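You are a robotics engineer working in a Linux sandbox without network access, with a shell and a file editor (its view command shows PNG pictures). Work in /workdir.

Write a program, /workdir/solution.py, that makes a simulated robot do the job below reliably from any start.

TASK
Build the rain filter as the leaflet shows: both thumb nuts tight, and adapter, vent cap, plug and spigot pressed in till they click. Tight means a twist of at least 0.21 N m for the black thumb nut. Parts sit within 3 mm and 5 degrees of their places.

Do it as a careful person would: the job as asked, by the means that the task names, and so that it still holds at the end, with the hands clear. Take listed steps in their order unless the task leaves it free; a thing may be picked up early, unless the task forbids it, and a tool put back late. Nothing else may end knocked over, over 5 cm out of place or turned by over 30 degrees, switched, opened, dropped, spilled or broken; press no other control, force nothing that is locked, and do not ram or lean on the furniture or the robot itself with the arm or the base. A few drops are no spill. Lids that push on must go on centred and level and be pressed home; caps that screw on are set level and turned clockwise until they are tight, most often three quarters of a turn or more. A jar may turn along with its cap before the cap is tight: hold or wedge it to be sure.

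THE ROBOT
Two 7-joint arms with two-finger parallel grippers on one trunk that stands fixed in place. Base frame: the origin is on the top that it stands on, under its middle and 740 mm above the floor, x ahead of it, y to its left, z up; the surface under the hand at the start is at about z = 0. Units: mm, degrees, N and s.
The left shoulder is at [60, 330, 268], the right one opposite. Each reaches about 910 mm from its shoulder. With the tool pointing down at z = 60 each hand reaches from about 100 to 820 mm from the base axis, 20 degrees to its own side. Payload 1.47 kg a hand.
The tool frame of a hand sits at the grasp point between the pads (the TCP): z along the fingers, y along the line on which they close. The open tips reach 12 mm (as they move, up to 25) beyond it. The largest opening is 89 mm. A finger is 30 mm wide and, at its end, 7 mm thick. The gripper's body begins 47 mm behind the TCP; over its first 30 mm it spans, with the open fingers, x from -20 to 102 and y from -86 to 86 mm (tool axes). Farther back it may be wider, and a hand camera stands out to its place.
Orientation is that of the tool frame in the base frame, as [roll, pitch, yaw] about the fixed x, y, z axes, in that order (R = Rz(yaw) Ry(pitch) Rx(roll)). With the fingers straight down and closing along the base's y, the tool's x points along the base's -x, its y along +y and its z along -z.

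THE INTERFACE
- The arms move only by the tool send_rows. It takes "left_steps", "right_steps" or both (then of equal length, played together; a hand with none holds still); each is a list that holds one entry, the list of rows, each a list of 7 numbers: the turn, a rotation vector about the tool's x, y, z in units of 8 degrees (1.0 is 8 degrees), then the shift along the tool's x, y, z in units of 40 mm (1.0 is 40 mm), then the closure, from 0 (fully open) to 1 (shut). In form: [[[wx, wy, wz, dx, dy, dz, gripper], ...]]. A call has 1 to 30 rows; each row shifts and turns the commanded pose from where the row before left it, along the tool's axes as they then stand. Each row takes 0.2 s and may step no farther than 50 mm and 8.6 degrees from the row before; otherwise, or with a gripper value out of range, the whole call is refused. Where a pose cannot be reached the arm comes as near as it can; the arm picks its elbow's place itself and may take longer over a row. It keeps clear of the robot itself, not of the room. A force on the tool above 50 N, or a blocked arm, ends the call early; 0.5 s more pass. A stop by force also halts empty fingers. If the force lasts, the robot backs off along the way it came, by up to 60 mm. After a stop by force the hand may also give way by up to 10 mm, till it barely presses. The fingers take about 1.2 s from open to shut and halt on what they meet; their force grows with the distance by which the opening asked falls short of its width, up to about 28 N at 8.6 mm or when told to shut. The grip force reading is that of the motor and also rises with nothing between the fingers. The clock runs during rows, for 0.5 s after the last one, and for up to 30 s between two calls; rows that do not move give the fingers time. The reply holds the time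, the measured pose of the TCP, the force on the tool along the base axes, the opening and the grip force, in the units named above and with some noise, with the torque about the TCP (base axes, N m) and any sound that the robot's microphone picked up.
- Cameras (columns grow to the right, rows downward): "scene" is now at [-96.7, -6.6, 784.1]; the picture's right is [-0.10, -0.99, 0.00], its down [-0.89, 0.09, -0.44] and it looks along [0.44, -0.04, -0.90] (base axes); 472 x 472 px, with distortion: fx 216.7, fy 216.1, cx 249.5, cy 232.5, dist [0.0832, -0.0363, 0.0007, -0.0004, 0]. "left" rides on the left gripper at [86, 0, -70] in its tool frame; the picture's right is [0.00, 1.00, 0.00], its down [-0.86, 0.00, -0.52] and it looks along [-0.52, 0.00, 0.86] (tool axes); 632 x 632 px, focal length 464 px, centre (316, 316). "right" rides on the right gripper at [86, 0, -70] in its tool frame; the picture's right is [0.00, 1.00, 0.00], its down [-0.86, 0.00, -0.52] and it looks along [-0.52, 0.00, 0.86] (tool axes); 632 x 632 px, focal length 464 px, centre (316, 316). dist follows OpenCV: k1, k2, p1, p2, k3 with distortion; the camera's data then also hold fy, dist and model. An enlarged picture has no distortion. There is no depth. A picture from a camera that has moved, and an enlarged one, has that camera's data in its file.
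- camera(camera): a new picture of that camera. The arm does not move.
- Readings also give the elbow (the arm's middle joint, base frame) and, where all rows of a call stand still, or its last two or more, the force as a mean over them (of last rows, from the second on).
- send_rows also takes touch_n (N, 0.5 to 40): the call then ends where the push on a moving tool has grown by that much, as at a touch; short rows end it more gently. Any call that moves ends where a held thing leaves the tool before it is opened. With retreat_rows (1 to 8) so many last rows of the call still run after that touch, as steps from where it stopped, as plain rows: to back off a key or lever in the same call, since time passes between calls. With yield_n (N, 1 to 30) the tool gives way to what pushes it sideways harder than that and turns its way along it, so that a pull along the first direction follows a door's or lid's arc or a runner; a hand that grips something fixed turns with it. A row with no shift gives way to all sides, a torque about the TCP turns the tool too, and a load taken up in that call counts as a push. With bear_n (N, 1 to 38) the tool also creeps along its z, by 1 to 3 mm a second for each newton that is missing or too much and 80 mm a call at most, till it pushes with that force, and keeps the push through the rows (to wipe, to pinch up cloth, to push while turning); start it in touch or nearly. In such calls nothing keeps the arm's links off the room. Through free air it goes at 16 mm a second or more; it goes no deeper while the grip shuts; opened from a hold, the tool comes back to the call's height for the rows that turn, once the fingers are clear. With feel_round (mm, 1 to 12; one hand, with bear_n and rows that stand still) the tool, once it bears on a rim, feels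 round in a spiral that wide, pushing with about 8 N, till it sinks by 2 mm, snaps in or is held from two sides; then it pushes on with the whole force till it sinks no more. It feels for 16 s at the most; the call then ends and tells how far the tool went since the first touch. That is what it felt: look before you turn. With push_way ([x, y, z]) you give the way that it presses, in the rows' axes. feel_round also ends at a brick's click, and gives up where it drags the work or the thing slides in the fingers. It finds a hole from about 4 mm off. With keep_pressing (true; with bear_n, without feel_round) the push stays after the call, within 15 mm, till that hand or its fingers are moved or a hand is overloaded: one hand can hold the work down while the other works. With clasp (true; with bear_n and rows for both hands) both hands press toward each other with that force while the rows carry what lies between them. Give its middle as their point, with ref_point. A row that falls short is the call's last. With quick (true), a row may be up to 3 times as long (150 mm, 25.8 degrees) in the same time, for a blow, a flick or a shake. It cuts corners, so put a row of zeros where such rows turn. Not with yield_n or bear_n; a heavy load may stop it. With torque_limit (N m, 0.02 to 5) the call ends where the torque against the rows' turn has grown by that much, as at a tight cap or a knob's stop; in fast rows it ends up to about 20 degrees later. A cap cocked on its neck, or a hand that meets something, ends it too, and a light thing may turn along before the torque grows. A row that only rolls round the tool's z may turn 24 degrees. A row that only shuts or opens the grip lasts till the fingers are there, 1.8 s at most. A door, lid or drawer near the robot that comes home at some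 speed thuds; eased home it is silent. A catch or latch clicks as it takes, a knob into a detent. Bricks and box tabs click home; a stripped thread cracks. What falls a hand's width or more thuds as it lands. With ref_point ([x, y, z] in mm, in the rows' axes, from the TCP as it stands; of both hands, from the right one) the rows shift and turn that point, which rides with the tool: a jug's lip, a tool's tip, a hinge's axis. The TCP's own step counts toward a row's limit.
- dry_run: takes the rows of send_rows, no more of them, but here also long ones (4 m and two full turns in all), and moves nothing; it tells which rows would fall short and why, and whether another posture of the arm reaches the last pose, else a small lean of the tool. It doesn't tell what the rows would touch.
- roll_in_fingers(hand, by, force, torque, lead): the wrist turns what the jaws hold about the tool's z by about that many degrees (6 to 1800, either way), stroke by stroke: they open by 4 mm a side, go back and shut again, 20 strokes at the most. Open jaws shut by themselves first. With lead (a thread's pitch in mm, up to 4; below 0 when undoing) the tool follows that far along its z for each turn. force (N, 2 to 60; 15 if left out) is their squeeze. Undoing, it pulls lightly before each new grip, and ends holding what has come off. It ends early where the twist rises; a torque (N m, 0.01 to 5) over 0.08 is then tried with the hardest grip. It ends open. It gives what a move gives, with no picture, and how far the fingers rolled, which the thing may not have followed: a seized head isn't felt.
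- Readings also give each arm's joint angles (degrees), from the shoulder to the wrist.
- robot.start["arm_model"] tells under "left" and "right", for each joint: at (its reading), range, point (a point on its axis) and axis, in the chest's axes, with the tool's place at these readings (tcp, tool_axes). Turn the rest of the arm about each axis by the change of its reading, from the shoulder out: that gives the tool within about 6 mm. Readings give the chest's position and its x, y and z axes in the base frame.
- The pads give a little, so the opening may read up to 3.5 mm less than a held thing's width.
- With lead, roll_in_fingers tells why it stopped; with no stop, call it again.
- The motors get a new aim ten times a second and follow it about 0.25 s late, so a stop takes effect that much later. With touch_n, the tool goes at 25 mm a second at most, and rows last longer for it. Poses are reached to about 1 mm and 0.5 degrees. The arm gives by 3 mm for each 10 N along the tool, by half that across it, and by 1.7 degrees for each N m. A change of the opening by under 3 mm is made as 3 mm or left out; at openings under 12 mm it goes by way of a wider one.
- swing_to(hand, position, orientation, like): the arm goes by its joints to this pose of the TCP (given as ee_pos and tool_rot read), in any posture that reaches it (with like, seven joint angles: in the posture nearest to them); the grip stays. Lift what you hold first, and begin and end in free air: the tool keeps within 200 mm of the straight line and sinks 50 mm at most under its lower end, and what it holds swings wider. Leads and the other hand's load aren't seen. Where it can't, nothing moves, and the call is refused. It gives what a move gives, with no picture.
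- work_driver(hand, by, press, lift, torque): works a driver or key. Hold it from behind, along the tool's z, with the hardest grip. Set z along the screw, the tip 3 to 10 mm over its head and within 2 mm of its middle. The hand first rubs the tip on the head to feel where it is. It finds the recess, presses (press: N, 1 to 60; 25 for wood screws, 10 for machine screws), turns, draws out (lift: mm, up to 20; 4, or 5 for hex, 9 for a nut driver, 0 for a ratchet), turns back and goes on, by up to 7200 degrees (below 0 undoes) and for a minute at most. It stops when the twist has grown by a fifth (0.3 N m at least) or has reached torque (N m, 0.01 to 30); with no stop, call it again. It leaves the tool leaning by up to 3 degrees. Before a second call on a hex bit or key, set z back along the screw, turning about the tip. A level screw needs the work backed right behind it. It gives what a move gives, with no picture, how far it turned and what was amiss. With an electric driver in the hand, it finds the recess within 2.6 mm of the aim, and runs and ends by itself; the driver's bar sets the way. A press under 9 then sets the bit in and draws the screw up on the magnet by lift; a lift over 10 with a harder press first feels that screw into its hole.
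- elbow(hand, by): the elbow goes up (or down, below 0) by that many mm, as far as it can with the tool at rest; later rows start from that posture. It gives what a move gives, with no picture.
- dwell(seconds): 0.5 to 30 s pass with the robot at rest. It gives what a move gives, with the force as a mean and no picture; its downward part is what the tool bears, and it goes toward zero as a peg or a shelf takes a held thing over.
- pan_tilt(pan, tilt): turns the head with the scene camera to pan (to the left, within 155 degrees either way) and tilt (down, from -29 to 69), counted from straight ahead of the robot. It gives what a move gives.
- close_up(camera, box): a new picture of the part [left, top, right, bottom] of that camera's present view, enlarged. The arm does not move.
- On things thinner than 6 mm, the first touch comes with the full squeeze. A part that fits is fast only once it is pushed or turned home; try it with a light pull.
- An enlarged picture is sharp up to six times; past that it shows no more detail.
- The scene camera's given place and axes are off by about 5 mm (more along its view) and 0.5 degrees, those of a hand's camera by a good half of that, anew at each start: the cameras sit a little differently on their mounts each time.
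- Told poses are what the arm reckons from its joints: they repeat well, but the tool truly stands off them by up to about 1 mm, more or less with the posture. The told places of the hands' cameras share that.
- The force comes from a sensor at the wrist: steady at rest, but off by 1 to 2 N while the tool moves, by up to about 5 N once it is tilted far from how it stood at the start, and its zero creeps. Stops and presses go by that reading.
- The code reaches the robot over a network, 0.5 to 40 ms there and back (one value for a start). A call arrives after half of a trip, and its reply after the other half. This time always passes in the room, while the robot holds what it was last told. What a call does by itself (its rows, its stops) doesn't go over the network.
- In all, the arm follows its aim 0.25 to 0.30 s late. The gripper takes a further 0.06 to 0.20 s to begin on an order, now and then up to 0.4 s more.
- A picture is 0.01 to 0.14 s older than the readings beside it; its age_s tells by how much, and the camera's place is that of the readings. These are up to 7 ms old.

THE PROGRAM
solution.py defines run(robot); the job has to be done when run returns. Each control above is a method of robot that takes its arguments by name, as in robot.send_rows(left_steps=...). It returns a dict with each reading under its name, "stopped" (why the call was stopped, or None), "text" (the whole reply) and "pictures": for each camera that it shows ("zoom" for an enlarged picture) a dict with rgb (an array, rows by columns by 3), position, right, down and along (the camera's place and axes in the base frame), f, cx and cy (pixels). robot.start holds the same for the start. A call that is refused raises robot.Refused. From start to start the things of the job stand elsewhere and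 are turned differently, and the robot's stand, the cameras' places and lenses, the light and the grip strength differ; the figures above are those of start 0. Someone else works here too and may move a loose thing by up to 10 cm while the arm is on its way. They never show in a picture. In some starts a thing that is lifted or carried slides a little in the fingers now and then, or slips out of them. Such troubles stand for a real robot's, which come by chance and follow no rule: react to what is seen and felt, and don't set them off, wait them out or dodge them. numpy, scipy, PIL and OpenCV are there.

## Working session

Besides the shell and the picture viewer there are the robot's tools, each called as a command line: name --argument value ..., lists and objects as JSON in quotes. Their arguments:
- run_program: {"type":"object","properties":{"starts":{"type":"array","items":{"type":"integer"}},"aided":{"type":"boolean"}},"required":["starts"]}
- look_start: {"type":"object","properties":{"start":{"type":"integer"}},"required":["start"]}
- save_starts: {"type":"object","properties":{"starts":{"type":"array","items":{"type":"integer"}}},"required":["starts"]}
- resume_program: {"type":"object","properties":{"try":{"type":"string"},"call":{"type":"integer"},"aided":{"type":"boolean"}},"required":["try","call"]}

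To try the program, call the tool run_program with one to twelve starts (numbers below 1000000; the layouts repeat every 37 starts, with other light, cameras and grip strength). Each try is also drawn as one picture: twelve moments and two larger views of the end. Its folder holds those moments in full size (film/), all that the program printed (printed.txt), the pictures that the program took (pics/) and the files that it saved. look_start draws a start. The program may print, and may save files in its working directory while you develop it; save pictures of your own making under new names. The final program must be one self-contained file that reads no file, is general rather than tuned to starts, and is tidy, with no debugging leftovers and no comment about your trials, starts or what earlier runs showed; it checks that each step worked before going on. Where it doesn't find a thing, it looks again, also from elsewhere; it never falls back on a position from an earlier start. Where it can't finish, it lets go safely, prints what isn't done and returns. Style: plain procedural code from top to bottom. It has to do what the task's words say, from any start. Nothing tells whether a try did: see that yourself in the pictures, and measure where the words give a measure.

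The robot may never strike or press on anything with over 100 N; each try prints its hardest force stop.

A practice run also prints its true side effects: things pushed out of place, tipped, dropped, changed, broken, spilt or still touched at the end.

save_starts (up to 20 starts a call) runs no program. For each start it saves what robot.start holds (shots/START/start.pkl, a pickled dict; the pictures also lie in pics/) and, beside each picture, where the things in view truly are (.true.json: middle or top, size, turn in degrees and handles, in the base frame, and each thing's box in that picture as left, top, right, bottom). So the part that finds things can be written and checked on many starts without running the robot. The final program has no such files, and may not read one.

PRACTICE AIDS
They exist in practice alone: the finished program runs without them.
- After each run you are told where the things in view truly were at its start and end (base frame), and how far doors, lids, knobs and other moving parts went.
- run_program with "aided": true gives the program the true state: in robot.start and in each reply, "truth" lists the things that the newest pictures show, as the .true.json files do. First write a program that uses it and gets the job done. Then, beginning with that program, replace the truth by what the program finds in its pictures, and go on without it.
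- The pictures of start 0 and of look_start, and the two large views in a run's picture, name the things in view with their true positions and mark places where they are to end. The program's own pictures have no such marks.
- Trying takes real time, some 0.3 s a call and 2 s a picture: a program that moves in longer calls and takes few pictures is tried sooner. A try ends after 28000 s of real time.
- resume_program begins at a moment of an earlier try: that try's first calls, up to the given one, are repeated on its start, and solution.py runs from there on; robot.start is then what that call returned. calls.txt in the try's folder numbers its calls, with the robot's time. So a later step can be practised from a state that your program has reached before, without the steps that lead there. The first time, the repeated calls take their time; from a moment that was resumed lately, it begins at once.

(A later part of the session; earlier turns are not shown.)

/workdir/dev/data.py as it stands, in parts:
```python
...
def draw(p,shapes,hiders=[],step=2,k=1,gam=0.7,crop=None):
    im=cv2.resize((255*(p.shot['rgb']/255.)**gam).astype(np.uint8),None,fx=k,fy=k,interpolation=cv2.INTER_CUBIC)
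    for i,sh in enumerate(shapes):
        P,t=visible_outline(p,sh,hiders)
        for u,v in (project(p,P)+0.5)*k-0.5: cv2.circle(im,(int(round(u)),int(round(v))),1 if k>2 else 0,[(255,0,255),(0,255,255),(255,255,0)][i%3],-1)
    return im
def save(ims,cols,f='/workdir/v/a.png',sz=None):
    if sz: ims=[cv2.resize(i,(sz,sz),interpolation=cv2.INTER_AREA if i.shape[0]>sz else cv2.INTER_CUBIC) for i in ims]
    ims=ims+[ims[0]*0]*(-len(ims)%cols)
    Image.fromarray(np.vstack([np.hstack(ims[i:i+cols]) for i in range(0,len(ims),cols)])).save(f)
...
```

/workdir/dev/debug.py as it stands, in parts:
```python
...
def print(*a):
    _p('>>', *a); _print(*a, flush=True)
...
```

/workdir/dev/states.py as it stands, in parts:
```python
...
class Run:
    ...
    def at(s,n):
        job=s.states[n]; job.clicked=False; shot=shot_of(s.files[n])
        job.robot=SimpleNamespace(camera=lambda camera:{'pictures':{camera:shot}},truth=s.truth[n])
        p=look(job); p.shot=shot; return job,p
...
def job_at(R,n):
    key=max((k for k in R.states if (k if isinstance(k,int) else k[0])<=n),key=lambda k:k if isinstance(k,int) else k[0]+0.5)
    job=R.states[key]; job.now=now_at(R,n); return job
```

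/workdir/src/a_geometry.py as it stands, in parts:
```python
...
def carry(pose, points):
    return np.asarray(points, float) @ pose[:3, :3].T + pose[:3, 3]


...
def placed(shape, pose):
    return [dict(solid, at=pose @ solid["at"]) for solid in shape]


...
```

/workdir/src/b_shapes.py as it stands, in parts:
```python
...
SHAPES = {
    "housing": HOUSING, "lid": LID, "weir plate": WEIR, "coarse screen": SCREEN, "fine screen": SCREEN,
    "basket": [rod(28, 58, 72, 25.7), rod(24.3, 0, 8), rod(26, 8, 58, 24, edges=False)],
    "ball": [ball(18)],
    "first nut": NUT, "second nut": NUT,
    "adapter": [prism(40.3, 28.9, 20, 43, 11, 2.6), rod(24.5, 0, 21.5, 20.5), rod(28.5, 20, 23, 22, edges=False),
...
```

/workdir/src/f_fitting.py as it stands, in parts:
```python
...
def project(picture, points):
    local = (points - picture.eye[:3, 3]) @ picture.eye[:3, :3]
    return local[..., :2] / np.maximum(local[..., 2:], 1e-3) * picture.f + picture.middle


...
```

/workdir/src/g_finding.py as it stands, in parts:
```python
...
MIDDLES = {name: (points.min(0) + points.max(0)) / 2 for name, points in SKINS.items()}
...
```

run_program --starts '[110,90,108,101,82,77,93,95,99,107,74,75]' --aided true

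```text
start 110: the program ran to its end; ended at 892 s after 580 calls; force stops 0; side effects: none; picture: runs/031_start110/film.png
truly, at the start (base frame, mm): weir plate middle [365.0, 150.0, 44.0], turned -90.0 degrees; coarse screen middle [365.0, 108.0, 44.0], turned -90.0 degrees; fine screen middle [365.0, 192.0, 44.0], turned -90.0 degrees; leaf basket middle [238.0, 146.0, 36.0], turned -104.0 degrees; float ball middle [255.0, -293.0, 19.0], turned -85.0 degrees; filter lid middle [390.0, -110.0, 64.0], turned -90.0 degrees; black thumb nut middle [450.0, -294.0, 8.0], turned -29.0 degrees; black thumb nut middle [160.0, -56.0, 8.0], turned -124.0 degrees; downspout adapter middle [139.0, 106.0, 22.0], turned -50.0 degrees; vent cap middle [335.0, -255.0, 10.0], turned 20.0 degrees; drain plug middle [291.0, -369.0, 21.0], turned -104.0 degrees; hose spigot middle [233.0, -414.0, 25.0], turned -90.0 degrees; filter leaflet middle [632.0, -110.0, 133.0], turned -92.0 degrees
truly, at the end (base frame, mm): leaf basket middle [260.0, -37.0, 56.0], turned -120.0 degrees; filter lid middle [259.0, -111.0, 109.0], turned -90.0 degrees; black thumb nut middle [260.0, -248.0, 108.0], turned -52.0 degrees; black thumb nut middle [260.0, 28.0, 108.0], turned -49.0 degrees; downspout adapter middle [260.0, -39.0, 124.0], turned -90.0 degrees; vent cap middle [259.0, -193.0, 110.0], turned 3.0 degrees; drain plug middle [194.0, -38.0, 42.0], turned -90.0 degrees; hose spigot middle [185.0, -192.0, 60.0], turned -90.0 degrees
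the rain filter is built

start 90: the program ran to its end; ended at 1379 s after 845 calls; force stops 3, the hardest at 66 N; side effects: none; picture: runs/031_start90/film.png
truly, at the start (base frame, mm): weir plate middle [365.0, 700.0, 44.0], turned -90.0 degrees; coarse screen middle [365.0, 658.0, 44.0], turned -90.0 degrees; fine screen middle [365.0, 742.0, 44.0], turned -90.0 degrees; leaf basket middle [57.0, 610.0, 36.0], turned -15.0 degrees; float ball middle [476.0, 376.0, 18.0], turned -4.0 degrees; filter lid middle [390.0, 440.0, 64.0], turned -90.0 degrees; black thumb nut middle [76.0, 101.0, 8.0], turned 128.0 degrees; black thumb nut middle [466.0, 171.0, 8.0], turned 86.0 degrees; downspout adapter middle [247.0, 683.0, 22.0], turned -152.0 degrees; vent cap middle [311.0, 49.0, 10.0], turned -140.0 degrees; drain plug middle [306.0, 167.0, 21.0], turned -95.0 degrees; hose spigot middle [239.0, 168.0, 21.0], turned -95.0 degrees; brass thumb nut middle [250.0, -185.0, 113.0], turned -90.0 degrees; steel roller middle [250.0, -185.0, 78.0], turned 90.0 degrees; cracked roller middle [245.0, -50.0, 20.0], turned -90.0 degrees; filter leaflet middle [616.0, 511.0, 133.0], turned -88.0 degrees
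truly, at the end (base frame, mm): filter lid middle [260.0, 439.0, 109.0], turned -90.0 degrees; black thumb nut middle [260.0, 302.0, 108.0], turned 107.0 degrees; downspout adapter middle [260.0, 511.0, 124.0], turned 90.0 degrees; vent cap middle [259.0, 357.0, 110.0], turned -79.0 degrees; drain plug middle [194.0, 512.0, 42.0], turned -90.0 degrees; hose spigot middle [135.0, 395.0, 13.0], turned 137.0 degrees
ball: the fingers met something on the way to it
spigot: it has left the fingers
backing off: the hand was stopped: stopped in row 7 (left hand): the force on the tool passed its limit at 55 N (the readings are from after the stop); the commanded pose is now the measured one
trying another view: the left arm was stopped: stopped (left hand): the force on the tool passed its limit at 66 N (the readings are from after the stop); the commanded pose is now the measured one
spigot: no hand can take it
spigot: no hand can take it
spigot: no hand can take it
spigot: no hand can take it
spigot: no hand can take it
spigot: no hand can take it
spigot: no hand can take it
spigot: no hand can take it
spigot: no hand can take it
spigot: no hand can take it
spigot: no hand can take it
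spigot: no hand can take it
spigot: no hand can take it
giving up: the spigot could not be fitted
not done: spigot

start 108: the program ran to its end; ended at 960 s after 629 calls; force stops 0; side effects: none; picture: runs/031_start108/film.png
truly, at the start (base frame, mm): weir plate middle [365.0, 700.0, 44.0], turned -90.0 degrees; coarse screen middle [365.0, 658.0, 44.0], turned -90.0 degrees; fine screen middle [365.0, 742.0, 44.0], turned -90.0 degrees; leaf basket middle [171.0, 521.0, 36.0], turned -33.0 degrees; float ball middle [478.0, 446.0, 18.0], turned -101.0 degrees; filter lid middle [390.0, 440.0, 64.0], turned -90.0 degrees; black thumb nut middle [144.0, 171.0, 8.0], turned -130.0 degrees; black thumb nut middle [376.0, 289.0, 8.0], turned -165.0 degrees; downspout adapter middle [130.0, 703.0, 22.0], turned 64.0 degrees; vent cap middle [28.0, 144.0, 10.0], turned 37.0 degrees; drain plug middle [268.0, 210.0, 22.0], turned -88.0 degrees; hose spigot middle [275.0, 140.0, 21.0], turned -68.0 degrees; cracked roller middle [245.0, -50.0, 20.0], turned -90.0 degrees; brass thumb nut middle [250.0, -185.0, 113.0], turned -90.0 degrees; filter leaflet middle [635.0, 383.0, 133.0], turned -87.0 degrees; steel roller middle [250.0, -185.0, 78.0], turned 90.0 degrees
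truly, at the end (base frame, mm): filter lid middle [260.0, 441.0, 109.0], turned -90.0 degrees; black thumb nut middle [260.0, 302.0, 108.0], turned -171.0 degrees; vent cap middle [260.0, 359.0, 110.0], turned -38.0 degrees; hose spigot middle [185.0, 358.0, 60.0], turned -90.0 degrees
adapter: it is not where it was
the rain filter is built

start 101: the program ran to its end; ended at 843 s after 560 calls; force stops 0; side effects: none; picture: runs/031_start101/film.png
truly, at the start (base frame, mm): weir plate middle [365.0, 400.0, 44.0], turned -90.0 degrees; coarse screen middle [365.0, 358.0, 44.0], turned -90.0 degrees; fine screen middle [365.0, 442.0, 44.0], turned -90.0 degrees; leaf basket middle [119.0, 126.0, 36.0], turned -128.0 degrees; float ball middle [463.0, -176.0, 18.0], turned -166.0 degrees; filter lid middle [390.0, 140.0, 64.0], turned -90.0 degrees; black thumb nut middle [371.0, -165.0, 16.0], turned -49.0 degrees; black thumb nut middle [171.0, 14.0, 8.0], turned 88.0 degrees; vent cap middle [238.0, -37.0, 12.0], turned 142.0 degrees; drain plug middle [327.0, -113.0, 21.0], turned -94.0 degrees; hose spigot middle [256.0, -132.0, 21.0], turned -79.0 degrees; filter leaflet middle [573.0, 238.0, 133.0], turned -84.0 degrees; cracked roller middle [245.0, -350.0, 20.0], turned -90.0 degrees
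truly, at the end (base frame, mm): leaf basket middle [260.0, 213.0, 56.0], turned -156.0 degrees; filter lid middle [259.0, 140.0, 109.0], turned -90.0 degrees; black thumb nut middle [260.0, 278.0, 108.0], turned -4.0 degrees; black thumb nut middle [260.0, 2.0, 108.0], turned 139.0 degrees; downspout adapter middle [260.0, 212.0, 124.0], turned -90.0 degrees; vent cap middle [259.0, 58.0, 110.0], turned 108.0 degrees; drain plug middle [194.0, 212.0, 42.0], turned -90.0 degrees; hose spigot middle [185.0, 58.0, 60.0], turned -90.0 degrees
the rain filter is built

start 82: the program ran to its end; ended at 838 s after 570 calls; force stops 0; side effects: none; picture: runs/031_start82/film.png
truly, at the start (base frame, mm): weir plate middle [365.0, 300.0, 44.0], turned -90.0 degrees; coarse screen middle [365.0, 258.0, 44.0], turned -90.0 degrees; fine screen middle [365.0, 342.0, 44.0], turned -90.0 degrees; leaf basket middle [132.0, 210.0, 36.0], turned 100.0 degrees; float ball middle [451.0, -276.0, 18.0], turned -93.0 degrees; filter lid middle [390.0, 40.0, 64.0], turned -90.0 degrees; black thumb nut middle [480.0, -112.0, 8.0], turned 62.0 degrees; black thumb nut middle [492.0, 25.0, 8.0], turned 40.0 degrees; downspout adapter middle [396.0, 200.0, 22.0], turned 175.0 degrees; vent cap middle [280.0, -380.0, 10.0], turned 112.0 degrees; drain plug middle [329.0, -210.0, 21.0], turned -64.0 degrees; hose spigot middle [349.0, -266.0, 21.0], turned -95.0 degrees; filter leaflet middle [643.0, 77.0, 133.0], turned -89.0 degrees
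truly, at the end (base frame, mm): leaf basket middle [260.0, 112.0, 56.0], turned 85.0 degrees; filter lid middle [260.0, 40.0, 109.0], turned -90.0 degrees; black thumb nut middle [260.0, 178.0, 108.0], turned 30.0 degrees; black thumb nut middle [260.0, -98.0, 108.0], turned -13.0 degrees; downspout adapter middle [259.0, 112.0, 124.0], turned -90.0 degrees; vent cap middle [260.0, -42.0, 110.0], turned 128.0 degrees; drain plug middle [194.0, 112.0, 42.0], turned -90.0 degrees; hose spigot middle [185.0, -42.0, 60.0], turned -90.0 degrees
the rain filter is built

start 77: the program ran to its end; ended at 838 s after 567 calls; force stops 0; side effects: none; picture: runs/031_start77/film.png
truly, at the start (base frame, mm): weir plate middle [365.0, 200.0, 44.0], turned -90.0 degrees; coarse screen middle [365.0, 158.0, 44.0], turned -90.0 degrees; fine screen middle [365.0, 242.0, 44.0], turned -90.0 degrees; leaf basket middle [245.0, 186.0, 36.0], turned -49.0 degrees; float ball middle [403.0, -346.0, 26.0], turned 54.0 degrees; filter lid middle [390.0, -60.0, 64.0], turned -90.0 degrees; black thumb nut middle [485.0, -14.0, 8.0], turned -40.0 degrees; black thumb nut middle [31.0, -163.0, 8.0], turned -15.0 degrees; downspout adapter middle [13.0, 120.0, 22.0], turned 59.0 degrees; vent cap middle [207.0, -409.0, 14.0], turned -78.0 degrees; drain plug middle [311.0, -334.0, 21.0], turned -92.0 degrees; hose spigot middle [233.0, -364.0, 25.0], turned -90.0 degrees; filter leaflet middle [630.0, -22.0, 133.0], turned -92.0 degrees
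truly, at the end (base frame, mm): leaf basket middle [261.0, 12.0, 56.0], turned -67.0 degrees; filter lid middle [259.0, -60.0, 109.0], turned -90.0 degrees; black thumb nut middle [260.0, 78.0, 108.0], turned -57.0 degrees; black thumb nut middle [260.0, -198.0, 108.0], turned -8.0 degrees; downspout adapter middle [260.0, 12.0, 124.0], turned 90.0 degrees; vent cap middle [259.0, -142.0, 110.0], turned -31.0 degrees; drain plug middle [194.0, 12.0, 42.0], turned -90.0 degrees; hose spigot middle [185.0, -142.0, 60.0], turned -90.0 degrees
the rain filter is built

start 93: the program ran to its end; ended at 622 s after 354 calls; force stops 0; side effects: none; picture: runs/031_start93/film.png
truly, at the start (base frame, mm): weir plate middle [365.0, 400.0, 44.0], turned -90.0 degrees; coarse screen middle [365.0, 358.0, 44.0], turned -90.0 degrees; fine screen middle [365.0, 442.0, 44.0], turned -90.0 degrees; leaf basket middle [121.0, 107.0, 36.0], turned 174.0 degrees; float ball middle [459.0, 181.0, 18.0], turned 143.0 degrees; filter lid middle [390.0, 140.0, 64.0], turned -90.0 degrees; black thumb nut middle [399.0, -193.0, 16.0], turned 86.0 degrees; black thumb nut middle [478.0, -35.0, 8.0], turned 50.0 degrees; downspout adapter middle [184.0, 407.0, 22.0], turned -61.0 degrees; vent cap middle [246.0, -32.0, 13.0], turned 46.0 degrees; drain plug middle [244.0, -115.0, 21.0], turned -85.0 degrees; hose spigot middle [233.0, -164.0, 25.0], turned -90.0 degrees; filter leaflet middle [628.0, 102.0, 133.0], turned -92.0 degrees
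truly, at the end (base frame, mm): weir plate middle [361.0, 377.0, 51.0], turned -90.0 degrees; coarse screen middle [365.0, 356.0, 44.0], turned -90.0 degrees; fine screen middle [120.0, 59.0, 36.0], turned -90.0 degrees; leaf basket middle [261.0, 213.0, 56.0], turned 160.0 degrees; float ball middle [259.0, 58.0, 38.0], turned -127.0 degrees; filter lid middle [390.0, 140.0, 64.0], turned -90.0 degrees; black thumb nut middle [399.0, -193.0, 16.0], turned 86.0 degrees; black thumb nut middle [478.0, -35.0, 8.0], turned 50.0 degrees; downspout adapter middle [184.0, 407.0, 22.0], turned -61.0 degrees; vent cap middle [246.0, -32.0, 13.0], turned 46.0 degrees; drain plug middle [244.0, -115.0, 21.0], turned -85.0 degrees; hose spigot middle [233.0, -164.0, 25.0], turned -90.0 degrees
weir plate: the hand was stopped: stopped in row 5 (left hand): the held thing left the tool; the commanded pose is now the measured one
weir plate: the fingers met something on the way to it
weir plate: the fingers met something on the way to it
weir plate: the fingers met something on the way to it
weir plate: the fingers met something on the way to it
weir plate: the fingers met something on the way to it
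weir plate: the fingers met something on the way to it
weir plate: the fingers met something on the way to it
weir plate: the fingers met something on the way to it
weir plate: the fingers met something on the way to it
weir plate: the fingers met something on the way to it
weir plate: the fingers met something on the way to it
weir plate: the fingers met something on the way to it
weir plate: the fingers met something on the way to it
giving up: the weir plate could not be fitted
not done: weir plate, coarse screen, fine screen, lid, first nut, second nut, adapter, vent cap, plug, spigot

start 95: the program ran to its end; ended at 1073 s after 731 calls; force stops 0; side effects: none; picture: runs/031_start95/film.png
truly, at the start (base frame, mm): weir plate middle [365.0, 150.0, 44.0], turned -90.0 degrees; coarse screen middle [365.0, 108.0, 44.0], turned -90.0 degrees; fine screen middle [365.0, 192.0, 44.0], turned -90.0 degrees; leaf basket middle [174.0, 69.0, 36.0], turned 29.0 degrees; float ball middle [482.0, -373.0, 18.0], turned -175.0 degrees; filter lid middle [390.0, -110.0, 64.0], turned -90.0 degrees; black thumb nut middle [345.0, -467.0, 8.0], turned -94.0 degrees; black thumb nut middle [139.0, -162.0, 8.0], turned 34.0 degrees; downspout adapter middle [476.0, 120.0, 22.0], turned 167.0 degrees; vent cap middle [314.0, -295.0, 13.0], turned -27.0 degrees; hose spigot middle [271.0, -402.0, 21.0], turned -65.0 degrees; filter leaflet middle [635.0, -59.0, 133.0], turned -92.0 degrees
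truly, at the end (base frame, mm): leaf basket middle [260.0, -37.0, 56.0], turned 14.0 degrees; filter lid middle [260.0, -111.0, 109.0], turned -90.0 degrees; black thumb nut middle [260.0, 28.0, 108.0], turned 38.0 degrees; black thumb nut middle [260.0, -248.0, 108.0], turned -11.0 degrees; downspout adapter middle [261.0, -39.0, 124.0], turned -90.0 degrees; vent cap middle [260.0, -193.0, 110.0], turned -36.0 degrees; drain plug middle [194.0, -38.0, 42.0], turned -90.0 degrees; hose spigot middle [185.0, -192.0, 60.0], turned -90.0 degrees
fine screen: it has slid in the fingers
lid: the hand was stopped: stopped in row 5 (left hand): the held thing left the tool; the commanded pose is now the measured one
lid: it has slid in the fingers
adapter: it lies otherwise than it seemed to
the rain filter is built

start 99: the program ran to its end; ended at 940 s after 617 calls; force stops 0; side effects: none; picture: runs/031_start99/film.png
truly, at the start (base frame, mm): weir plate middle [365.0, -100.0, 44.0], turned -90.0 degrees; coarse screen middle [365.0, -142.0, 44.0], turned -90.0 degrees; fine screen middle [365.0, -58.0, 44.0], turned -90.0 degrees; leaf basket middle [184.0, -79.0, 36.0], turned -78.0 degrees; float ball middle [339.0, -734.0, 18.0], turned -149.0 degrees; filter lid middle [390.0, -360.0, 64.0], turned -90.0 degrees; black thumb nut middle [116.0, -637.0, 8.0], turned -87.0 degrees; black thumb nut middle [464.0, -734.0, 8.0], turned -115.0 degrees; downspout adapter middle [151.0, -186.0, 22.0], turned -53.0 degrees; vent cap middle [383.0, -514.0, 10.0], turned 53.0 degrees; drain plug middle [304.0, -628.0, 21.0], turned -71.0 degrees; hose spigot middle [240.0, -640.0, 21.0], turned -88.0 degrees; folded crew t-shirt middle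 [359.0, 188.0, 29.0], turned -89.0 degrees; folded crew t-shirt middle [366.0, 191.0, 9.0], turned -91.0 degrees; brass thumb nut middle [250.0, -985.0, 113.0], turned -90.0 degrees; filter leaflet middle [562.0, -353.0, 133.0], turned -92.0 degrees
truly, at the end (base frame, mm): leaf basket middle [260.0, -288.0, 56.0], turned 117.0 degrees; filter lid middle [260.0, -361.0, 109.0], turned -90.0 degrees; black thumb nut middle [260.0, -498.0, 108.0], turned -97.0 degrees; black thumb nut middle [260.0, -222.0, 108.0], turned -57.0 degrees; downspout adapter middle [261.0, -289.0, 124.0], turned -90.0 degrees; drain plug middle [194.0, -288.0, 42.0], turned -90.0 degrees
weir plate: it does not go in
the rain filter is built

start 107: the program ran to its end; ended at 994 s after 637 calls; force stops 0; side effects: none; picture: runs/031_start107/film.png
truly, at the start (base frame, mm): weir plate middle [365.0, -100.0, 44.0], turned -90.0 degrees; coarse screen middle [365.0, -142.0, 44.0], turned -90.0 degrees; fine screen middle [365.0, -58.0, 44.0], turned -90.0 degrees; leaf basket middle [195.0, -108.0, 36.0], turned -38.0 degrees; float ball middle [411.0, -743.0, 18.0], turned 81.0 degrees; filter lid middle [390.0, -360.0, 64.0], turned -90.0 degrees; black thumb nut middle [338.0, -510.0, 8.0], turned 104.0 degrees; black thumb nut middle [480.0, -662.0, 8.0], turned -89.0 degrees; downspout adapter middle [518.0, -73.0, 22.0], turned -43.0 degrees; vent cap middle [90.0, -618.0, 10.0], turned -28.0 degrees; drain plug middle [270.0, -639.0, 21.0], turned 114.0 degrees; hose spigot middle [233.0, -664.0, 25.0], turned -90.0 degrees; brass thumb nut middle [250.0, -985.0, 113.0], turned -90.0 degrees; cracked roller middle [245.0, -850.0, 20.0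], turned -90.0 degrees; folded crew t-shirt middle [359.0, 188.0, 29.0], turned -89.0 degrees; steel roller middle [250.0, -985.0, 78.0], turned 90.0 degrees
truly, at the end (base frame, mm): leaf basket middle [260.0, -288.0, 56.0], turned 158.0 degrees; filter lid middle [261.0, -360.0, 109.0], turned -90.0 degrees; black thumb nut middle [260.0, -222.0, 108.0], turned 162.0 degrees; black thumb nut middle [260.0, -498.0, 108.0], turned -97.0 degrees; downspout adapter middle [261.0, -288.0, 124.0], turned -90.0 degrees; drain plug middle [195.0, -288.0, 42.0], turned -90.0 degrees; hose spigot middle [185.0, -442.0, 60.0], turned -90.0 degrees
second nut: the hand was stopped: stopped in row 5 (right hand): the held thing left the tool; the commanded pose is now the measured one
the rain filter is built

start 74: the program ran to its end; ended at 944 s after 611 calls; force stops 0; side effects: none; picture: runs/031_start74/film.png
truly, at the start (base frame, mm): weir plate middle [365.0, 200.0, 44.0], turned -90.0 degrees; coarse screen middle [365.0, 158.0, 44.0], turned -90.0 degrees; fine screen middle [365.0, 242.0, 44.0], turned -90.0 degrees; leaf basket middle [116.0, -92.0, 36.0], turned 15.0 degrees; float ball middle [392.0, -269.0, 26.0], turned -138.0 degrees; filter lid middle [390.0, -60.0, 64.0], turned -90.0 degrees; black thumb nut middle [510.0, -348.0, 8.0], turned 134.0 degrees; black thumb nut middle [190.0, -85.0, 8.0], turned -107.0 degrees; downspout adapter middle [127.0, 223.0, 22.0], turned -59.0 degrees; vent cap middle [45.0, -172.0, 10.0], turned -71.0 degrees; drain plug middle [241.0, -292.0, 25.0], turned -90.0 degrees; hose spigot middle [307.0, -318.0, 21.0], turned -68.0 degrees; filter leaflet middle [607.0, -22.0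, 133.0], turned -81.0 degrees
truly, at the end (base frame, mm): leaf basket middle [261.0, 12.0, 56.0], turned 30.0 degrees; filter lid middle [260.0, -60.0, 109.0], turned -90.0 degrees; black thumb nut middle [260.0, 78.0, 108.0], turned 171.0 degrees; black thumb nut middle [260.0, -198.0, 108.0], turned -40.0 degrees; downspout adapter middle [260.0, 12.0, 124.0], turned 90.0 degrees; vent cap middle [260.0, -142.0, 110.0], turned 3.0 degrees; drain plug middle [194.0, 12.0, 42.0], turned -90.0 degrees; hose spigot middle [185.0, -142.0, 60.0], turned -90.0 degrees
first nut: the fingers did not close on it
first nut: it lies otherwise than it seemed to
the rain filter is built

start 75: the program ran to its end; ended at 983 s after 681 calls; force stops 0; side effects: none; picture: runs/031_start75/film.png
truly, at the start (base frame, mm): weir plate middle [365.0, 200.0, 44.0], turned -90.0 degrees; coarse screen middle [365.0, 158.0, 44.0], turned -90.0 degrees; fine screen middle [365.0, 242.0, 44.0], turned -90.0 degrees; leaf basket middle [480.0, 165.0, 36.0], turned -95.0 degrees; float ball middle [155.0, -102.0, 18.0], turned -101.0 degrees; filter lid middle [390.0, -60.0, 64.0], turned -90.0 degrees; black thumb nut middle [399.0, -388.0, 16.0], turned 156.0 degrees; black thumb nut middle [287.0, -457.0, 8.0], turned -120.0 degrees; downspout adapter middle [78.0, 146.0, 22.0], turned -172.0 degrees; vent cap middle [476.0, -191.0, 10.0], turned -128.0 degrees; drain plug middle [254.0, -335.0, 21.0], turned 102.0 degrees; hose spigot middle [233.0, -364.0, 25.0], turned -90.0 degrees; filter leaflet middle [632.0, -60.0, 133.0], turned -90.0 degrees
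truly, at the end (base frame, mm): leaf basket middle [260.0, 12.0, 56.0], turned -80.0 degrees; filter lid middle [261.0, -61.0, 109.0], turned -90.0 degrees; black thumb nut middle [260.0, 78.0, 108.0], turned -159.0 degrees; black thumb nut middle [260.0, -198.0, 108.0], turned -110.0 degrees; downspout adapter middle [261.0, 11.0, 124.0], turned -90.0 degrees; vent cap middle [261.0, -143.0, 110.0], turned -140.0 degrees; drain plug middle [194.0, 12.0, 42.0], turned 90.0 degrees; hose spigot middle [185.0, -142.0, 60.0], turned -90.0 degrees
first nut: it is not where it was
plug: this grip does not suit its place
the rain filter is built
```

```bash
cd /workdir; awk '/MOUNT spigot/,0' runs/031_start90/debug.txt | grep -v "!!" | head -30 | cut -c1-220; echo; awk '/MOUNT weir/,0' runs/031_start93/debug.txt | grep -v "!!" | head -50 | cut -c1-180; cat dev/calls.py
```

```text
[561 811s] == MOUNT spigot
[561 811s]   plan spigot right lean 90 span 14.0 open 27 cost 4.4 staged True 10.4s
[572 840s]   find spigot n=1 0.74 0.1s at [239.  168.3  20.9] err [-0.   0.3 -0.1] tilt 90/90
[575 842s]   find spigot n=2 0.71 0.3s at [239.  168.2  20.9] err [-0.   0.2 -0.1] tilt 90/90
[577 846s]   feel short -0.4 F [0.5 0.3 0.1] 
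[580 849s]   took w=14.7 at [239.1 168.6  91.2] err [0.1 0.6 0.2] tilt 90/90
[583 853s]   hold 0.42/0.42 at [460.8  59.7  50.9] err [-0.2 -0.3 -0.1] tilt 90/90
[585 855s]   hold 0.40/0.41 at [460.1  59.9  28.2] err [-0.9 -0.1  0.2] tilt 90/90
[587 859s]   feel short 3.5 F [ 0.  -0.1  0.9] 
[589 862s]   plan spigot left lean 80 span 14.0 open 36 cost 11.9 staged False 5.0s
[602 893s]   find spigot n=1 0.59 0.1s at [460.4  60.3  12.8] err [-0.6 -0.7 -0.2] tilt 90/90
[605 895s]   find spigot n=2 0.60 0.3s at [460.5  60.4  12.8] err [-0.5 -0.6 -0.2] tilt 90/90
[606 898s]   feel short 0.7 F [ 0.4  0.6 -0.4] 
[609 900s]   took w=14.3 at [459.7  60.6  82.2] err [-0.3 -0.4 -0.8] tilt 90/90
[614 908s]   hold 0.45/0.46 at [172.  376.9  60.3] err [ 1.  -0.1  0.3] tilt 90/90
[614 908s]   housing 0.52 [260.1 439.7   0. ] 0.04
[615 908s]   hold 0.45/0.46 at [172.  376.9  60.4] err [ 1.  -0.1 -0.6] tilt 90/90
[615 908s]   housing 0.49 [260.1 439.9   0. ] 0.05
[621 916s]   feel short -0.7 F [ 0.1 -0.1 -1.3] 
[622 917s]   feel short -0.2 F [-0.4 -1.7 -0.3] 
[623 918s]   feel short -0.1 F [ 0.4 -2.   0. ] 
[624 919s]   feel short 0.4 F [ 0.2 -1.3 -0.5] 
[625 920s]   feel short 5.7 F [-9.8 -5.2 14.3] 
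[630 926s]   PUSH clicked True F [-49.7   4.4   4.4] stopped in row 3 (left hand): the force on the tool passed its limit at 51 N (the readings are from after the stop); the commanded pose is now the measured one
[632 928s] >> spigot: it has left the fingers
[635 934s] >> backing off: the hand was stopped: stopped in row 7 (left hand): the force on the tool passed its limit at 55 N (the readings are from after the stop); the commanded pose is now the measured one
[635 934s]   search spigot
[636 936s] >> trying another view: the left arm was stopped: stopped (left hand): the force on the tool passed its limit at 66 N (the readings are from after the stop); the commanded pose is now the measured one
[650 952s]   find spigot n=4 0.54 9.6s at [135.3 395.1  12.9] err [ 0.3  0.1 -0.1] tilt 90/90
[650 952s] >> spigot: no hand can take it

[132 190s] == MOUNT weir plate
[132 190s]   plan weir plate left lean 0 span 6 open 28 cost 4.4 staged False 0.1s
[144 211s]   find weir plate n=1 0.78 0.1s at [365.6 399.3  44. ] err [ 0.6 -0.7 -0. ] tilt 0/0
[147 214s]   find weir plate n=2 0.69 0.3s at [365.6 399.4  44. ] err [ 0.6 -0.6 -0. ] tilt 0/0
[152 220s]   feel short 0.3 F [0.4 0.6 0.3] 
[155 223s] >> weir plate: the hand was stopped: stopped in row 5 (left hand): the held thing left the tool; the commanded pose is now the measured one
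[156 225s]   search weir plate
[170 246s]   find weir plate n=4 0.38 49.6s at [361.2 376.   50.3] err [ 0.2 -1.  -0.7] tilt 35/35
[170 246s]   plan fine screen left lean 0 span 6 open 28 cost 3.0 staged True 2.6s
[174 280s]   find fine screen n=1 1.00 0.1s at [365.  441.2  43.9] err [ 0.  -0.8 -0.1] tilt 0/0
[179 284s]   find fine screen n=2 0.95 0.3s at [365.  441.2  43.9] err [-0.  -0.8 -0.1] tilt 0/0
[184 291s]   feel short -0.7 F [0.1 0.6 0.1] 
[187 294s]   took w=6.1 at [365.1 440.9 115. ] err [ 0.1 -1.1 -0. ] tilt 1/0
[194 302s]   hold 0.66/0.67 at [119.1  60.2  90.8] err [ 0.1  0.2 -0.2] tilt 0/1
[196 304s]   hold 0.68/0.68 at [119.4  59.7  68.1] err [-0.6  0.7  0.1] tilt 0/0
[201 311s]   feel short -0.3 F [0.3 0.4 0.2] 
[202 313s]   feel short 3.2 F [0.3 0.2 0.7] 
[204 316s]   plan weir plate left lean 90 span 72 open 79 cost 25.1 staged True 10.9s
[208 333s]   find weir plate n=1 0.64 0.1s at [359.3 374.4  50.5] err [-1.7 -2.6 -0.5] tilt 34/35
[210 334s]   find weir plate n=2 0.67 0.3s at [359.4 374.9  50.7] err [-1.6 -2.1 -0.3] tilt 34/35
[215 341s]   feel short 3.8 F [1.  0.1 2.9] 
[215 341s] >> weir plate: the fingers met something on the way to it
[216 342s]   plan weir plate left lean 90 span 72 open 79 cost 29.0 staged True 11.0s
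[219 355s]   find weir plate n=1 0.70 0.1s at [360.  374.8  50.7] err [-1.  -2.2 -0.3] tilt 34/35
[222 357s]   find weir plate n=2 0.70 0.3s at [359.9 375.   50.8] err [-1.1 -2.  -0.2] tilt 34/35
[227 364s]   feel short 4.7 F [-0.3  0.6  2.3] 
[227 364s] >> weir plate: the fingers met something on the way to it
[228 365s]   plan weir plate left lean 90 span 72 open 79 cost 32.9 staged True 11.6s
[231 378s]   find weir plate n=1 0.72 0.1s at [360.1 374.9  50.8] err [-0.9 -2.1 -0.2] tilt 34/35
[235 382s]   find weir plate n=2 0.71 0.3s at [360.  375.2  50.9] err [-1.  -1.8 -0.1] tilt 34/35
[239 387s]   feel short 4.3 F [0.2 0.4 2.7] 
[239 387s] >> weir plate: the fingers met something on the way to it
[240 389s]   plan weir plate left lean 90 span 72 open 79 cost 37.0 staged True 11.1s
[243 402s]   find weir plate n=1 0.73 0.1s at [360.1 375.   50.9] err [-0.9 -2.  -0.1] tilt 34/35
[246 404s]   find weir plate n=2 0.71 0.3s at [360.1 375.1  51. ] err [-0.9 -1.9 -0. ] tilt 34/35
[248 408s]   feel short 5.3 F [0.7 1.2 2. ] 
[248 408s] >> weir plate: the fingers met something on the way to it
[249 409s]   plan weir plate left lean 90 span 72 open 79 cost 41.0 staged True 11.2s
[252 422s]   find weir plate n=1 0.75 0.1s at [360.1 374.9  51. ] err [-0.9 -2.1  0. ] tilt 34/35
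[254 423s]   find weir plate n=2 0.72 0.3s at [360.1 375.1  51. ] err [-0.9 -1.9  0. ] tilt 34/35
[259 430s]   feel short 5.6 F [0.5 0.5 0.3] 
[259 430s] >> weir plate: the fingers met something on the way to it
[260 431s]   plan weir plate left lean 90 span 72 open 79 cost 44.9 staged True 10.9s
[267 448s]   find weir plate n=1 0.74 0.1s at [360.2 374.8  51. ] err [-0.8 -2.2 -0. ] tilt 34/35
[272 452s]   find weir plate n=2 0.70 0.3s at [360.  375.   50.9] err [-1.  -2.  -0.1] tilt 34/35
[274 456s]   feel short 5.0 F [ 0.  -0.2  2.4] 
[274 456s] >> weir plate: the fingers met something on the way to it
[275 457s]   plan weir plate left lean 90 span 72 open 79 cost 49.0 staged True 11.2s
[278 470s]   find weir plate n=1 0.73 0.1s at [360.2 374.7  50.9] err [-0.8 -2.3 -0.1] tilt 34/35
[281 472s]   find weir plate n=2 0.71 0.3s at [360.6 375.   51. ] err [-0.4 -2.   0. ] tilt 34/35
import sys,pickle,numpy as np
np.set_printoptions(precision=1,suppress=True,linewidth=200)
run,a,b=sys.argv[1],int(sys.argv[2]),int(sys.argv[3]); who=sys.argv[4] if len(sys.argv)>4 else None
import glob
run=glob.glob(f'/workdir/runs/{run}')[0]
h='right'
with open(run+'/log.pkl','rb') as f:
    while True:
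        try: n,name,arg,r=pickle.load(f)
        except EOFError: break
        h=arg.get('hand') or ('left' if 'left_steps' in arg else 'right' if 'right_steps' in arg else h)
        if a<=n<=b:
            T=[(t['centre'],round(t['tilt']),round(t['yaw'])) for t in r.get('truth',[]) if who and who in t['name']]
            if name=='camera': print(n,'camera',*T); continue
            if 'refused' in r: print(n,name,r); continue
            rows=np.array(arg[h+'_steps'][0]) if name=='send_rows' else None
            d=f"{len(rows)}r {rows[:,:3].sum(0)*8} {rows[:,3:6].sum(0)*40} g{88.8*(1-rows[-1,6]):.0f}" if rows is not None else name
            o={k:v for k,v in arg.items() if 'steps' not in k and k not in('hand','position','orientation','like','push_way')}
            print(n,f"{r['time_s']:.0f}",h[0],d,o or '','|',np.array(r[h+'_ee_pos']),'F',np.array(r.get(h+'_mean force',r[h+'_force'])),'T',r[h+'_ft_torque'],'w',r[h+'_grip_width'],r[h+'_grasp_force'],r.get('heard') or '',(r['stopped'] or '')[:110],*T)
```

```bash
cd /workdir; python3 dev/calls.py 031_start90 618 640 spigot | cut -c1-260; python3 dev/calls.py 031_start93 150 157 weir | cut -c1-250; grep -h -A1 "PUSH" runs/03[01]_*/debug.txt runs/028_*/debug.txt | grep PUSH | cut -c1-110 | awk '{print}' | tail -70
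```

```text
618 912 l 2r [-0.   0.1  0. ] [ 0.3 -0.3 -0.3] g5  | [154.1 402.9  76.8] F [ 0.  -0.1 -1.1] T [-0.11, -0.04, 0.04] w 14.3 24.8   ([172.0, 378.0, 60.0], 90, -123)
619 913 l 2r [0.  0.1 0. ] [0.2 0.1 0.2] g5  | [153.3 403.5  76.7] F [ 0.2  0.3 -1.2] T [-0.18, 0.0, 0.04] w 14.3 25.0   ([171.0, 378.0, 60.0], 90, -124)
620 914 l 3r [0. 0. 0.] [0. 0. 0.] g5  | [153.2 403.5  76.7] F [ 0.2  0.2 -1.2] T [-0.15, 0.01, 0.02] w 14.3 25.0   ([171.0, 378.0, 60.0], 90, -124)
621 916 l 4r [ 0.9 -3.2 -4.8] [-4.2 -3.9  4.3] g5 {'touch_n': 10.0} | [154.7 395.8  75.7] F [ 0.1 -0.1 -1.3] T [-0.14, -0.02, 0.03] w 14.3 25.1   ([174.0, 372.0, 60.0], 90, -118)
622 917 l 3r [ 0.7 -3.2 -4.1] [-2.2 -3.2  2.8] g5 {'touch_n': 10.0} | [154.8 390.8  75.2] F [-0.4 -1.7 -0.3] T [-0.14, -0.01, -0.08] w 14.3 24.9   ([176.0, 368.0, 60.0], 90, -113)
623 918 l 3r [ 0.7 -3.2 -3.8] [-2.  -3.   2.5] g5 {'touch_n': 10.0} | [155.9 386.5  75.6] F [ 0.4 -2.   0. ] T [-0.12, -0.02, -0.07] w 14.3 25.3   ([179.0, 365.0, 60.0], 90, -108)
624 919 l 3r [ 1.3 -4.1 -5.5] [-0.7 -3.6  4.1] g5 {'touch_n': 10.0} | [156.4 381.4  75.2] F [ 0.2 -1.3 -0.5] T [-0.15, -0.04, -0.03] w 14.3 25.0   ([182.0, 363.0, 60.0], 90, -102)
625 920 l 4r [ 2.2 -7.8 -8.9] [-1.8 -5.6  7. ] g5 {'touch_n': 5.0} | [151.7 376.7  76.9] F [-9.8 -5.2 14.3] T [-0.56, 0.15, 0.0] w 10.8 13.0  stopped in row 4 (left hand): the held thing left the tool; the commanded pose is now the measured one ([182.0, 359.0,
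626 921 l 3r [0. 0. 0.] [-3.3 -2.7 -1.2] g5  | [152.2 376.2  78.6] F [-16.8  -0.9   5.7] T [-0.24, 0.44, -0.01] w 9.7 13.3   ([182.0, 359.0, 58.0], 95, -92)
627 923 l 3r [0. 0. 0.] [-3.1 -0.9 -0.6] g5  | [154.  376.7  79. ] F [-23.6   1.3   3.4] T [-0.22, 0.56, 0.11] w 5.5 15.3   ([184.0, 359.0, 59.0], 93, -92)
628 924 l 3r [0. 0. 0.] [-3.1 -0.3 -0.6] g5  | [154.4 376.4  79.7] F [-32.    3.2   1.5] T [-0.08, 0.8, 0.2] w 5.3 14.6   ([184.0, 359.0, 59.0], 93, -92)
629 925 l 3r [0. 0. 0.] [-3.   0.3 -0.6] g5  | [154.7 376.5  80.2] F [-42.4   4.5   1.8] T [-0.07, 1.05, 0.15] w 5.3 14.7   ([184.0, 359.0, 59.0], 92, -93)
630 926 l 3r [0. 0. 0.] [-1.4  0.3 -1. ] g5  | [155.1 375.7  80.8] F [-49.5   4.6   3.1] T [-0.25, 0.29, 0.61] w 5.3 14.8 snap stopped in row 3 (left hand): the force on the tool passed its limit at 51 N (the readings are from after the  ([185.0, 359.0, 60.0],
631 927 l 3r [0. 0. 0.] [13.9 -0.4 -2.6] g5  | [155.1 375.7  80.8] F [ 0.1 -3.4  2. ] T [-0.22, 0.24, 0.68] w 5.3 15.0   ([185.0, 359.0, 60.0], 91, -92)
632 928 l 3r [0. 0. 0.] [-0.9 -1.4  0.1] g5  | [155.1 375.8  80.8] F [-3.4 -1.5  0.1] T [-0.23, 0.19, 0.63] w 5.3 14.8   ([185.0, 359.0, 60.0], 91, -92)
633 930 l 5r [0. 0. 0.] [0. 0. 0.] g5  | [155.1 375.8  80.8] F [-3.5 -1.5  0.1] T [-0.2, 0.17, 0.66] w 5.3 15.2   ([185.0, 359.0, 60.0], 91, -92)
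634 932 l 1r [0. 0. 0.] [0. 0. 0.] g13  | [155.  373.2  82.4] F [ 0.2 -5.2  6.4] T [-0.12, 0.05, 0.43] w 11.2 0.2   ([185.0, 358.0, 60.0], 90, -91)
635 934 l 7r [-6.  15.8 25.5] [  6.8  24.5 -14.5] g13  | [156.8 385.2  76.3] F [-2.7 -6.9  6.6] T [-0.16, 0.43, 1.42] w 12.1 0.0 pop stopped in row 7 (left hand): the force on the tool passed its limit at 55 N (the readings are from after the  ([182.0, 363.0, 
636 936 l swing_to  | [158.1 387.5  93.1] F [-0.1  1.3  0.1] T [-0.16, -0.07, 0.08] w 16.5 0.1  stopped (left hand): the force on the tool passed its limit at 66 N (the readings are from after the stop); th ([139.0, 386.0, 16.0], 87, 141)
637 937 l swing_to  | [158.  387.8 127.6] F [ 0.   0.  -1.4] T [-0.19, -0.02, 0.04] w 16.5 0.1   ([135.0, 395.0, 13.0], 90, 137)
638 938 l swing_to  | [196.6 338.6 227.6] F [ 1.   0.6 -0.5] T [-0.06, 0.15, 0.03] w 16.5 0.1   ([135.0, 395.0, 13.0], 90, 137)
639 940 l 1r [0. 0. 0.] [0. 0. 0.] g89  | [196.5 338.5 227.8] F [ 0.9  0.9 -0.3] T [-0.12, 0.12, 0.03] w 88.4 0.0   ([135.0, 395.0, 13.0], 90, 137)
640 camera ([135.0, 395.0, 13.0], 90, 137)
150 217 l 2r [-0.1 -0.1 -0.1] [-0.1 -0.4  0.4] g28  | [365.5 399.9 111. ] F [0.4 0.3 0.4] T [-0.05, 0.05, 0.0] w 28.0 0.0   ([365.0, 400.0, 44.0], 0, -90)
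151 218 l 2r [-0.1 -0.1 -0.1] [ 0.   0.3 -0.3] g28  | [365.4 399.7 112. ] F [0.  0.3 0.4] T [-0.05, 0.0, 0.0] w 28.0 0.0   ([365.0, 400.0, 44.0], 0, -90)
152 220 l 9r [-0.1 -0.1 -0.2] [ 0.1  0.3 25.5] g28 {'touch_n': 5.0} | [365.4 399.2  86.8] F [0.4 0.6 0.3] T [-0.1, 0.06, 0.0] w 28.0 0.1   ([365.0, 400.0, 44.0], 0, -90)
153 222 l 1r [0. 0. 0.] [0. 0. 0.] g0  | [365.2 399.2  86.6] F [0.2 0.5 0.2] T [-0.05, 0.01, -0.01] w 6.1 27.1   ([365.0, 400.0, 44.0], 0, -90)
154 camera ([365.0, 400.0, 44.0], 0, -90)
155 223 l 5r [ 0. -0. -0.] [ -0.2   0.6 -70. ] g0  | [365.1 399.2 156.6] F [0.1 0.9 0.3] T [-0.14, 0.0, 0.01] w 0.0 22.0  stopped in row 5 (left hand): the held thing left the tool; the commanded pose is now the measured one ([361.0, 377.0, 51.0], 35
156 225 l 5r [0. 0. 0.] [0. 0. 0.] g0  | [365.2 399.2 156.6] F [-0.   0.8  0.4] T [-0.12, -0.01, 0.0] w 0.0 22.6   ([361.0, 377.0, 51.0], 35, -90)
157 228 l swing_to  | [326.6 440.1 231.1] F [-0.2  0.4  0. ] T [-0.07, -0.04, 0.0] w 0.0 21.8   ([361.0, 377.0, 51.0], 35, -90)
[485 718s]   PUSH clicked True F [-2.4 -2.6 23. ] 
[522 772s]   PUSH clicked True F [2.8 0.2 0. ] stopped in row 8 (left hand): the force on the tool changed by 
[558 823s]   PUSH clicked True F [-21.    2.4   0.8] 
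[461 705s]   PUSH clicked True F [-2.5  5.1 21.1] 
[501 751s]   PUSH clicked True F [-2.1  4.7 19. ] 
[528 783s]   PUSH clicked True F [-17.3  -1.3  -0.1] 
[558 819s]   PUSH clicked True F [-28.8  -1.7   1.1] 
[468 689s]   PUSH clicked False F [-2.9 -3.2 26.3] 
[492 719s]   PUSH clicked True F [-3.5 -3.2 24.3] 
[522 756s]   PUSH clicked True F [-5.9  0.1 17.8] 
[558 807s]   PUSH clicked True F [-15.8   1.4   1.9] 
[630 926s]   PUSH clicked True F [-49.7   4.4   4.4] stopped in row 3 (left hand): the force on the tool passe
[516 801s]   PUSH clicked False F [-1.6  2.4 27.6] 
[543 834s]   PUSH clicked True F [-3.2  5.1 31.8] 
[588 885s]   PUSH clicked False F [-0.3  2.1 23.2] 
[615 916s]   PUSH clicked True F [-1.5  5.1 26.8] 
[660 977s]   PUSH clicked True F [-17.2  -0.3   0.7] 
[723 1060s]   PUSH clicked True F [-24.3   3.9  -0.2] 
[495 786s]   PUSH clicked True F [ 0.5  3.6 24.9] 
[540 843s]   PUSH clicked True F [-3.9  3.9 27.7] 
[583 896s]   PUSH clicked True F [-7.5  1.5  1. ] 
[611 931s]   PUSH clicked True F [-31.1  -3.1   2.2] 
[458 728s]   PUSH clicked True F [-2.8 -5.3 22.8] 
[589 971s]   PUSH clicked True F [-3.3  6.3 20.6] 
[618 1009s]   PUSH clicked True F [-6.6  2.   0.8] 
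[682 1097s]   PUSH clicked True F [-37.    0.3   3.3] 
[446 692s]   PUSH clicked False F [-0.4  3.1 27.1] 
[475 726s]   PUSH clicked True F [-2.3  5.5 29.1] 
[528 796s]   PUSH clicked True F [-1.   5.9 20.5] 
[559 841s]   PUSH clicked True F [ 3.2 -0.2 -1.9] stopped in row 7 (left hand): the force on the tool changed 
[601 892s]   PUSH clicked True F [-24.4   2.1   1.9] 
[465 722s]   PUSH clicked True F [-3.4  3.8 25.1] 
[498 759s]   PUSH clicked True F [-2.2  4.5 29.1] 
[527 794s]   PUSH clicked True F [-15.9  -0.7  -1.1] 
[562 837s]   PUSH clicked True F [-30.2   0.8   2.8] 
[475 745s]   PUSH clicked False F [ 0.1  0.3 18.2] 
[498 774s]   PUSH clicked True F [-5.5 -5.7 31.4] 
[533 837s]   PUSH clicked True F [-3.4 -1.7 22.3] 
[568 892s]   PUSH clicked True F [-11.2  -0.8  -0.2] 
[604 935s]   PUSH clicked True F [-26.1   1.5   2.9] 
[465 708s]   PUSH clicked False F [-0.6  2.5 28.5] 
[491 740s]   PUSH clicked True F [-5.1  3.5 28.6] 
[523 778s]   PUSH clicked True F [-2.7  4.9 15.3] 
[551 812s]   PUSH clicked True F [-17.5  -1.9   1. ] 
[593 860s]   PUSH clicked True F [-28.    0.    2.2] 
[472 779s]   PUSH clicked True F [-3.6 -5.4 20.7] 
[509 834s]   PUSH clicked True F [-1.9  6.  15.4] 
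[543 877s]   PUSH clicked True F [-20.5  -0.4   1.1] 
[581 927s]   PUSH clicked True F [-28.6   1.7   2.3] 
[450 675s]   PUSH clicked True F [-3.4  4.9 28. ] 
[493 735s]   PUSH clicked True F [-3.6 -4.8 18.5] 
[524 778s]   PUSH clicked True F [-12.6   1.    0.5] 
[560 827s]   PUSH clicked True F [-29.1   5.5   1.9] 
[487 739s]   PUSH clicked True F [-0.5 -3.2 31.2] 
[524 789s]   PUSH clicked True F [-2.1 -2.  21.2] 
[592 886s]   PUSH clicked True F [-15.3  -0.   -0.4] 
[629 932s]   PUSH clicked True F [-34.   -0.2   0.6] 
[471 731s]   PUSH clicked True F [-3.3 -6.3 23.5] 
[509 787s]   PUSH clicked True F [-3.3  5.  19.9] 
[538 823s]   PUSH clicked True F [-16.2  -0.1   1.9] 
[571 864s]   PUSH clicked True F [-29.4   0.5   3. ] 
[481 752s]   PUSH clicked False F [-1. -3. 27.] 
[504 782s]   PUSH clicked True F [-2.5 -6.2 29.3] 
[538 824s]   PUSH clicked True F [-5.3 -4.5 23.7] 
[595 904s]   PUSH clicked True F [-14.8  -1.4   2.6] 
[670 1037s]   PUSH clicked True F [-33.7   0.4  -0.1] 
[454 677s]   PUSH clicked True F [-2.9 -6.4 19.6] 
[493 730s]   PUSH clicked True F [-2.5  4.4 15.9] 
[528 770s]   PUSH clicked True F [-16.5   1.    3. ] 
[563 813s]   PUSH clicked True F [-20.   -0.5   1.8] 
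```

```bash
cd /workdir; cat > dev/t64.py <<'EOF'
exec(open('/workdir/dev/states.py').read())
R=Run(sys.argv[1]); name=sys.argv[2]; lo,hi,at=map(int,sys.argv[3:6]); ns=[n for n in R.states if isinstance(n,int) and lo<=n<=hi]; print(ns)
ims=[]
pose=job_at(R,at).places[name]
for n in ns[:6]:
    job,p=R.at(n); u,v=project(p,carry(pose,MIDDLES[name])).astype(int); r=int(float(sys.argv[6])*p.f/np.linalg.norm(p.eye[:3,3]-pose[:3,3]))
    im=draw(p,[placed(SHAPES[name],pose),placed(SHAPES['rack'],job.places['rack'])],k=3); im=np.pad(im,((1500,1500),(1500,1500),(0,0)))
    ims.append(im[1500+3*(v-r):1500+3*(v+r),1500+3*(u-r):1500+3*(u+r)])
save(ims,3,sz=440)
EOF
OMP_NUM_THREADS=1 python3 dev/t64.py 031_start93 "weir plate" 157 210 204 85; ls runs/031_start93/pics | wc -l
```

```text
[159, 163, 167, 170, 174, 179, 186, 194, 196, 208, 210]
144
```

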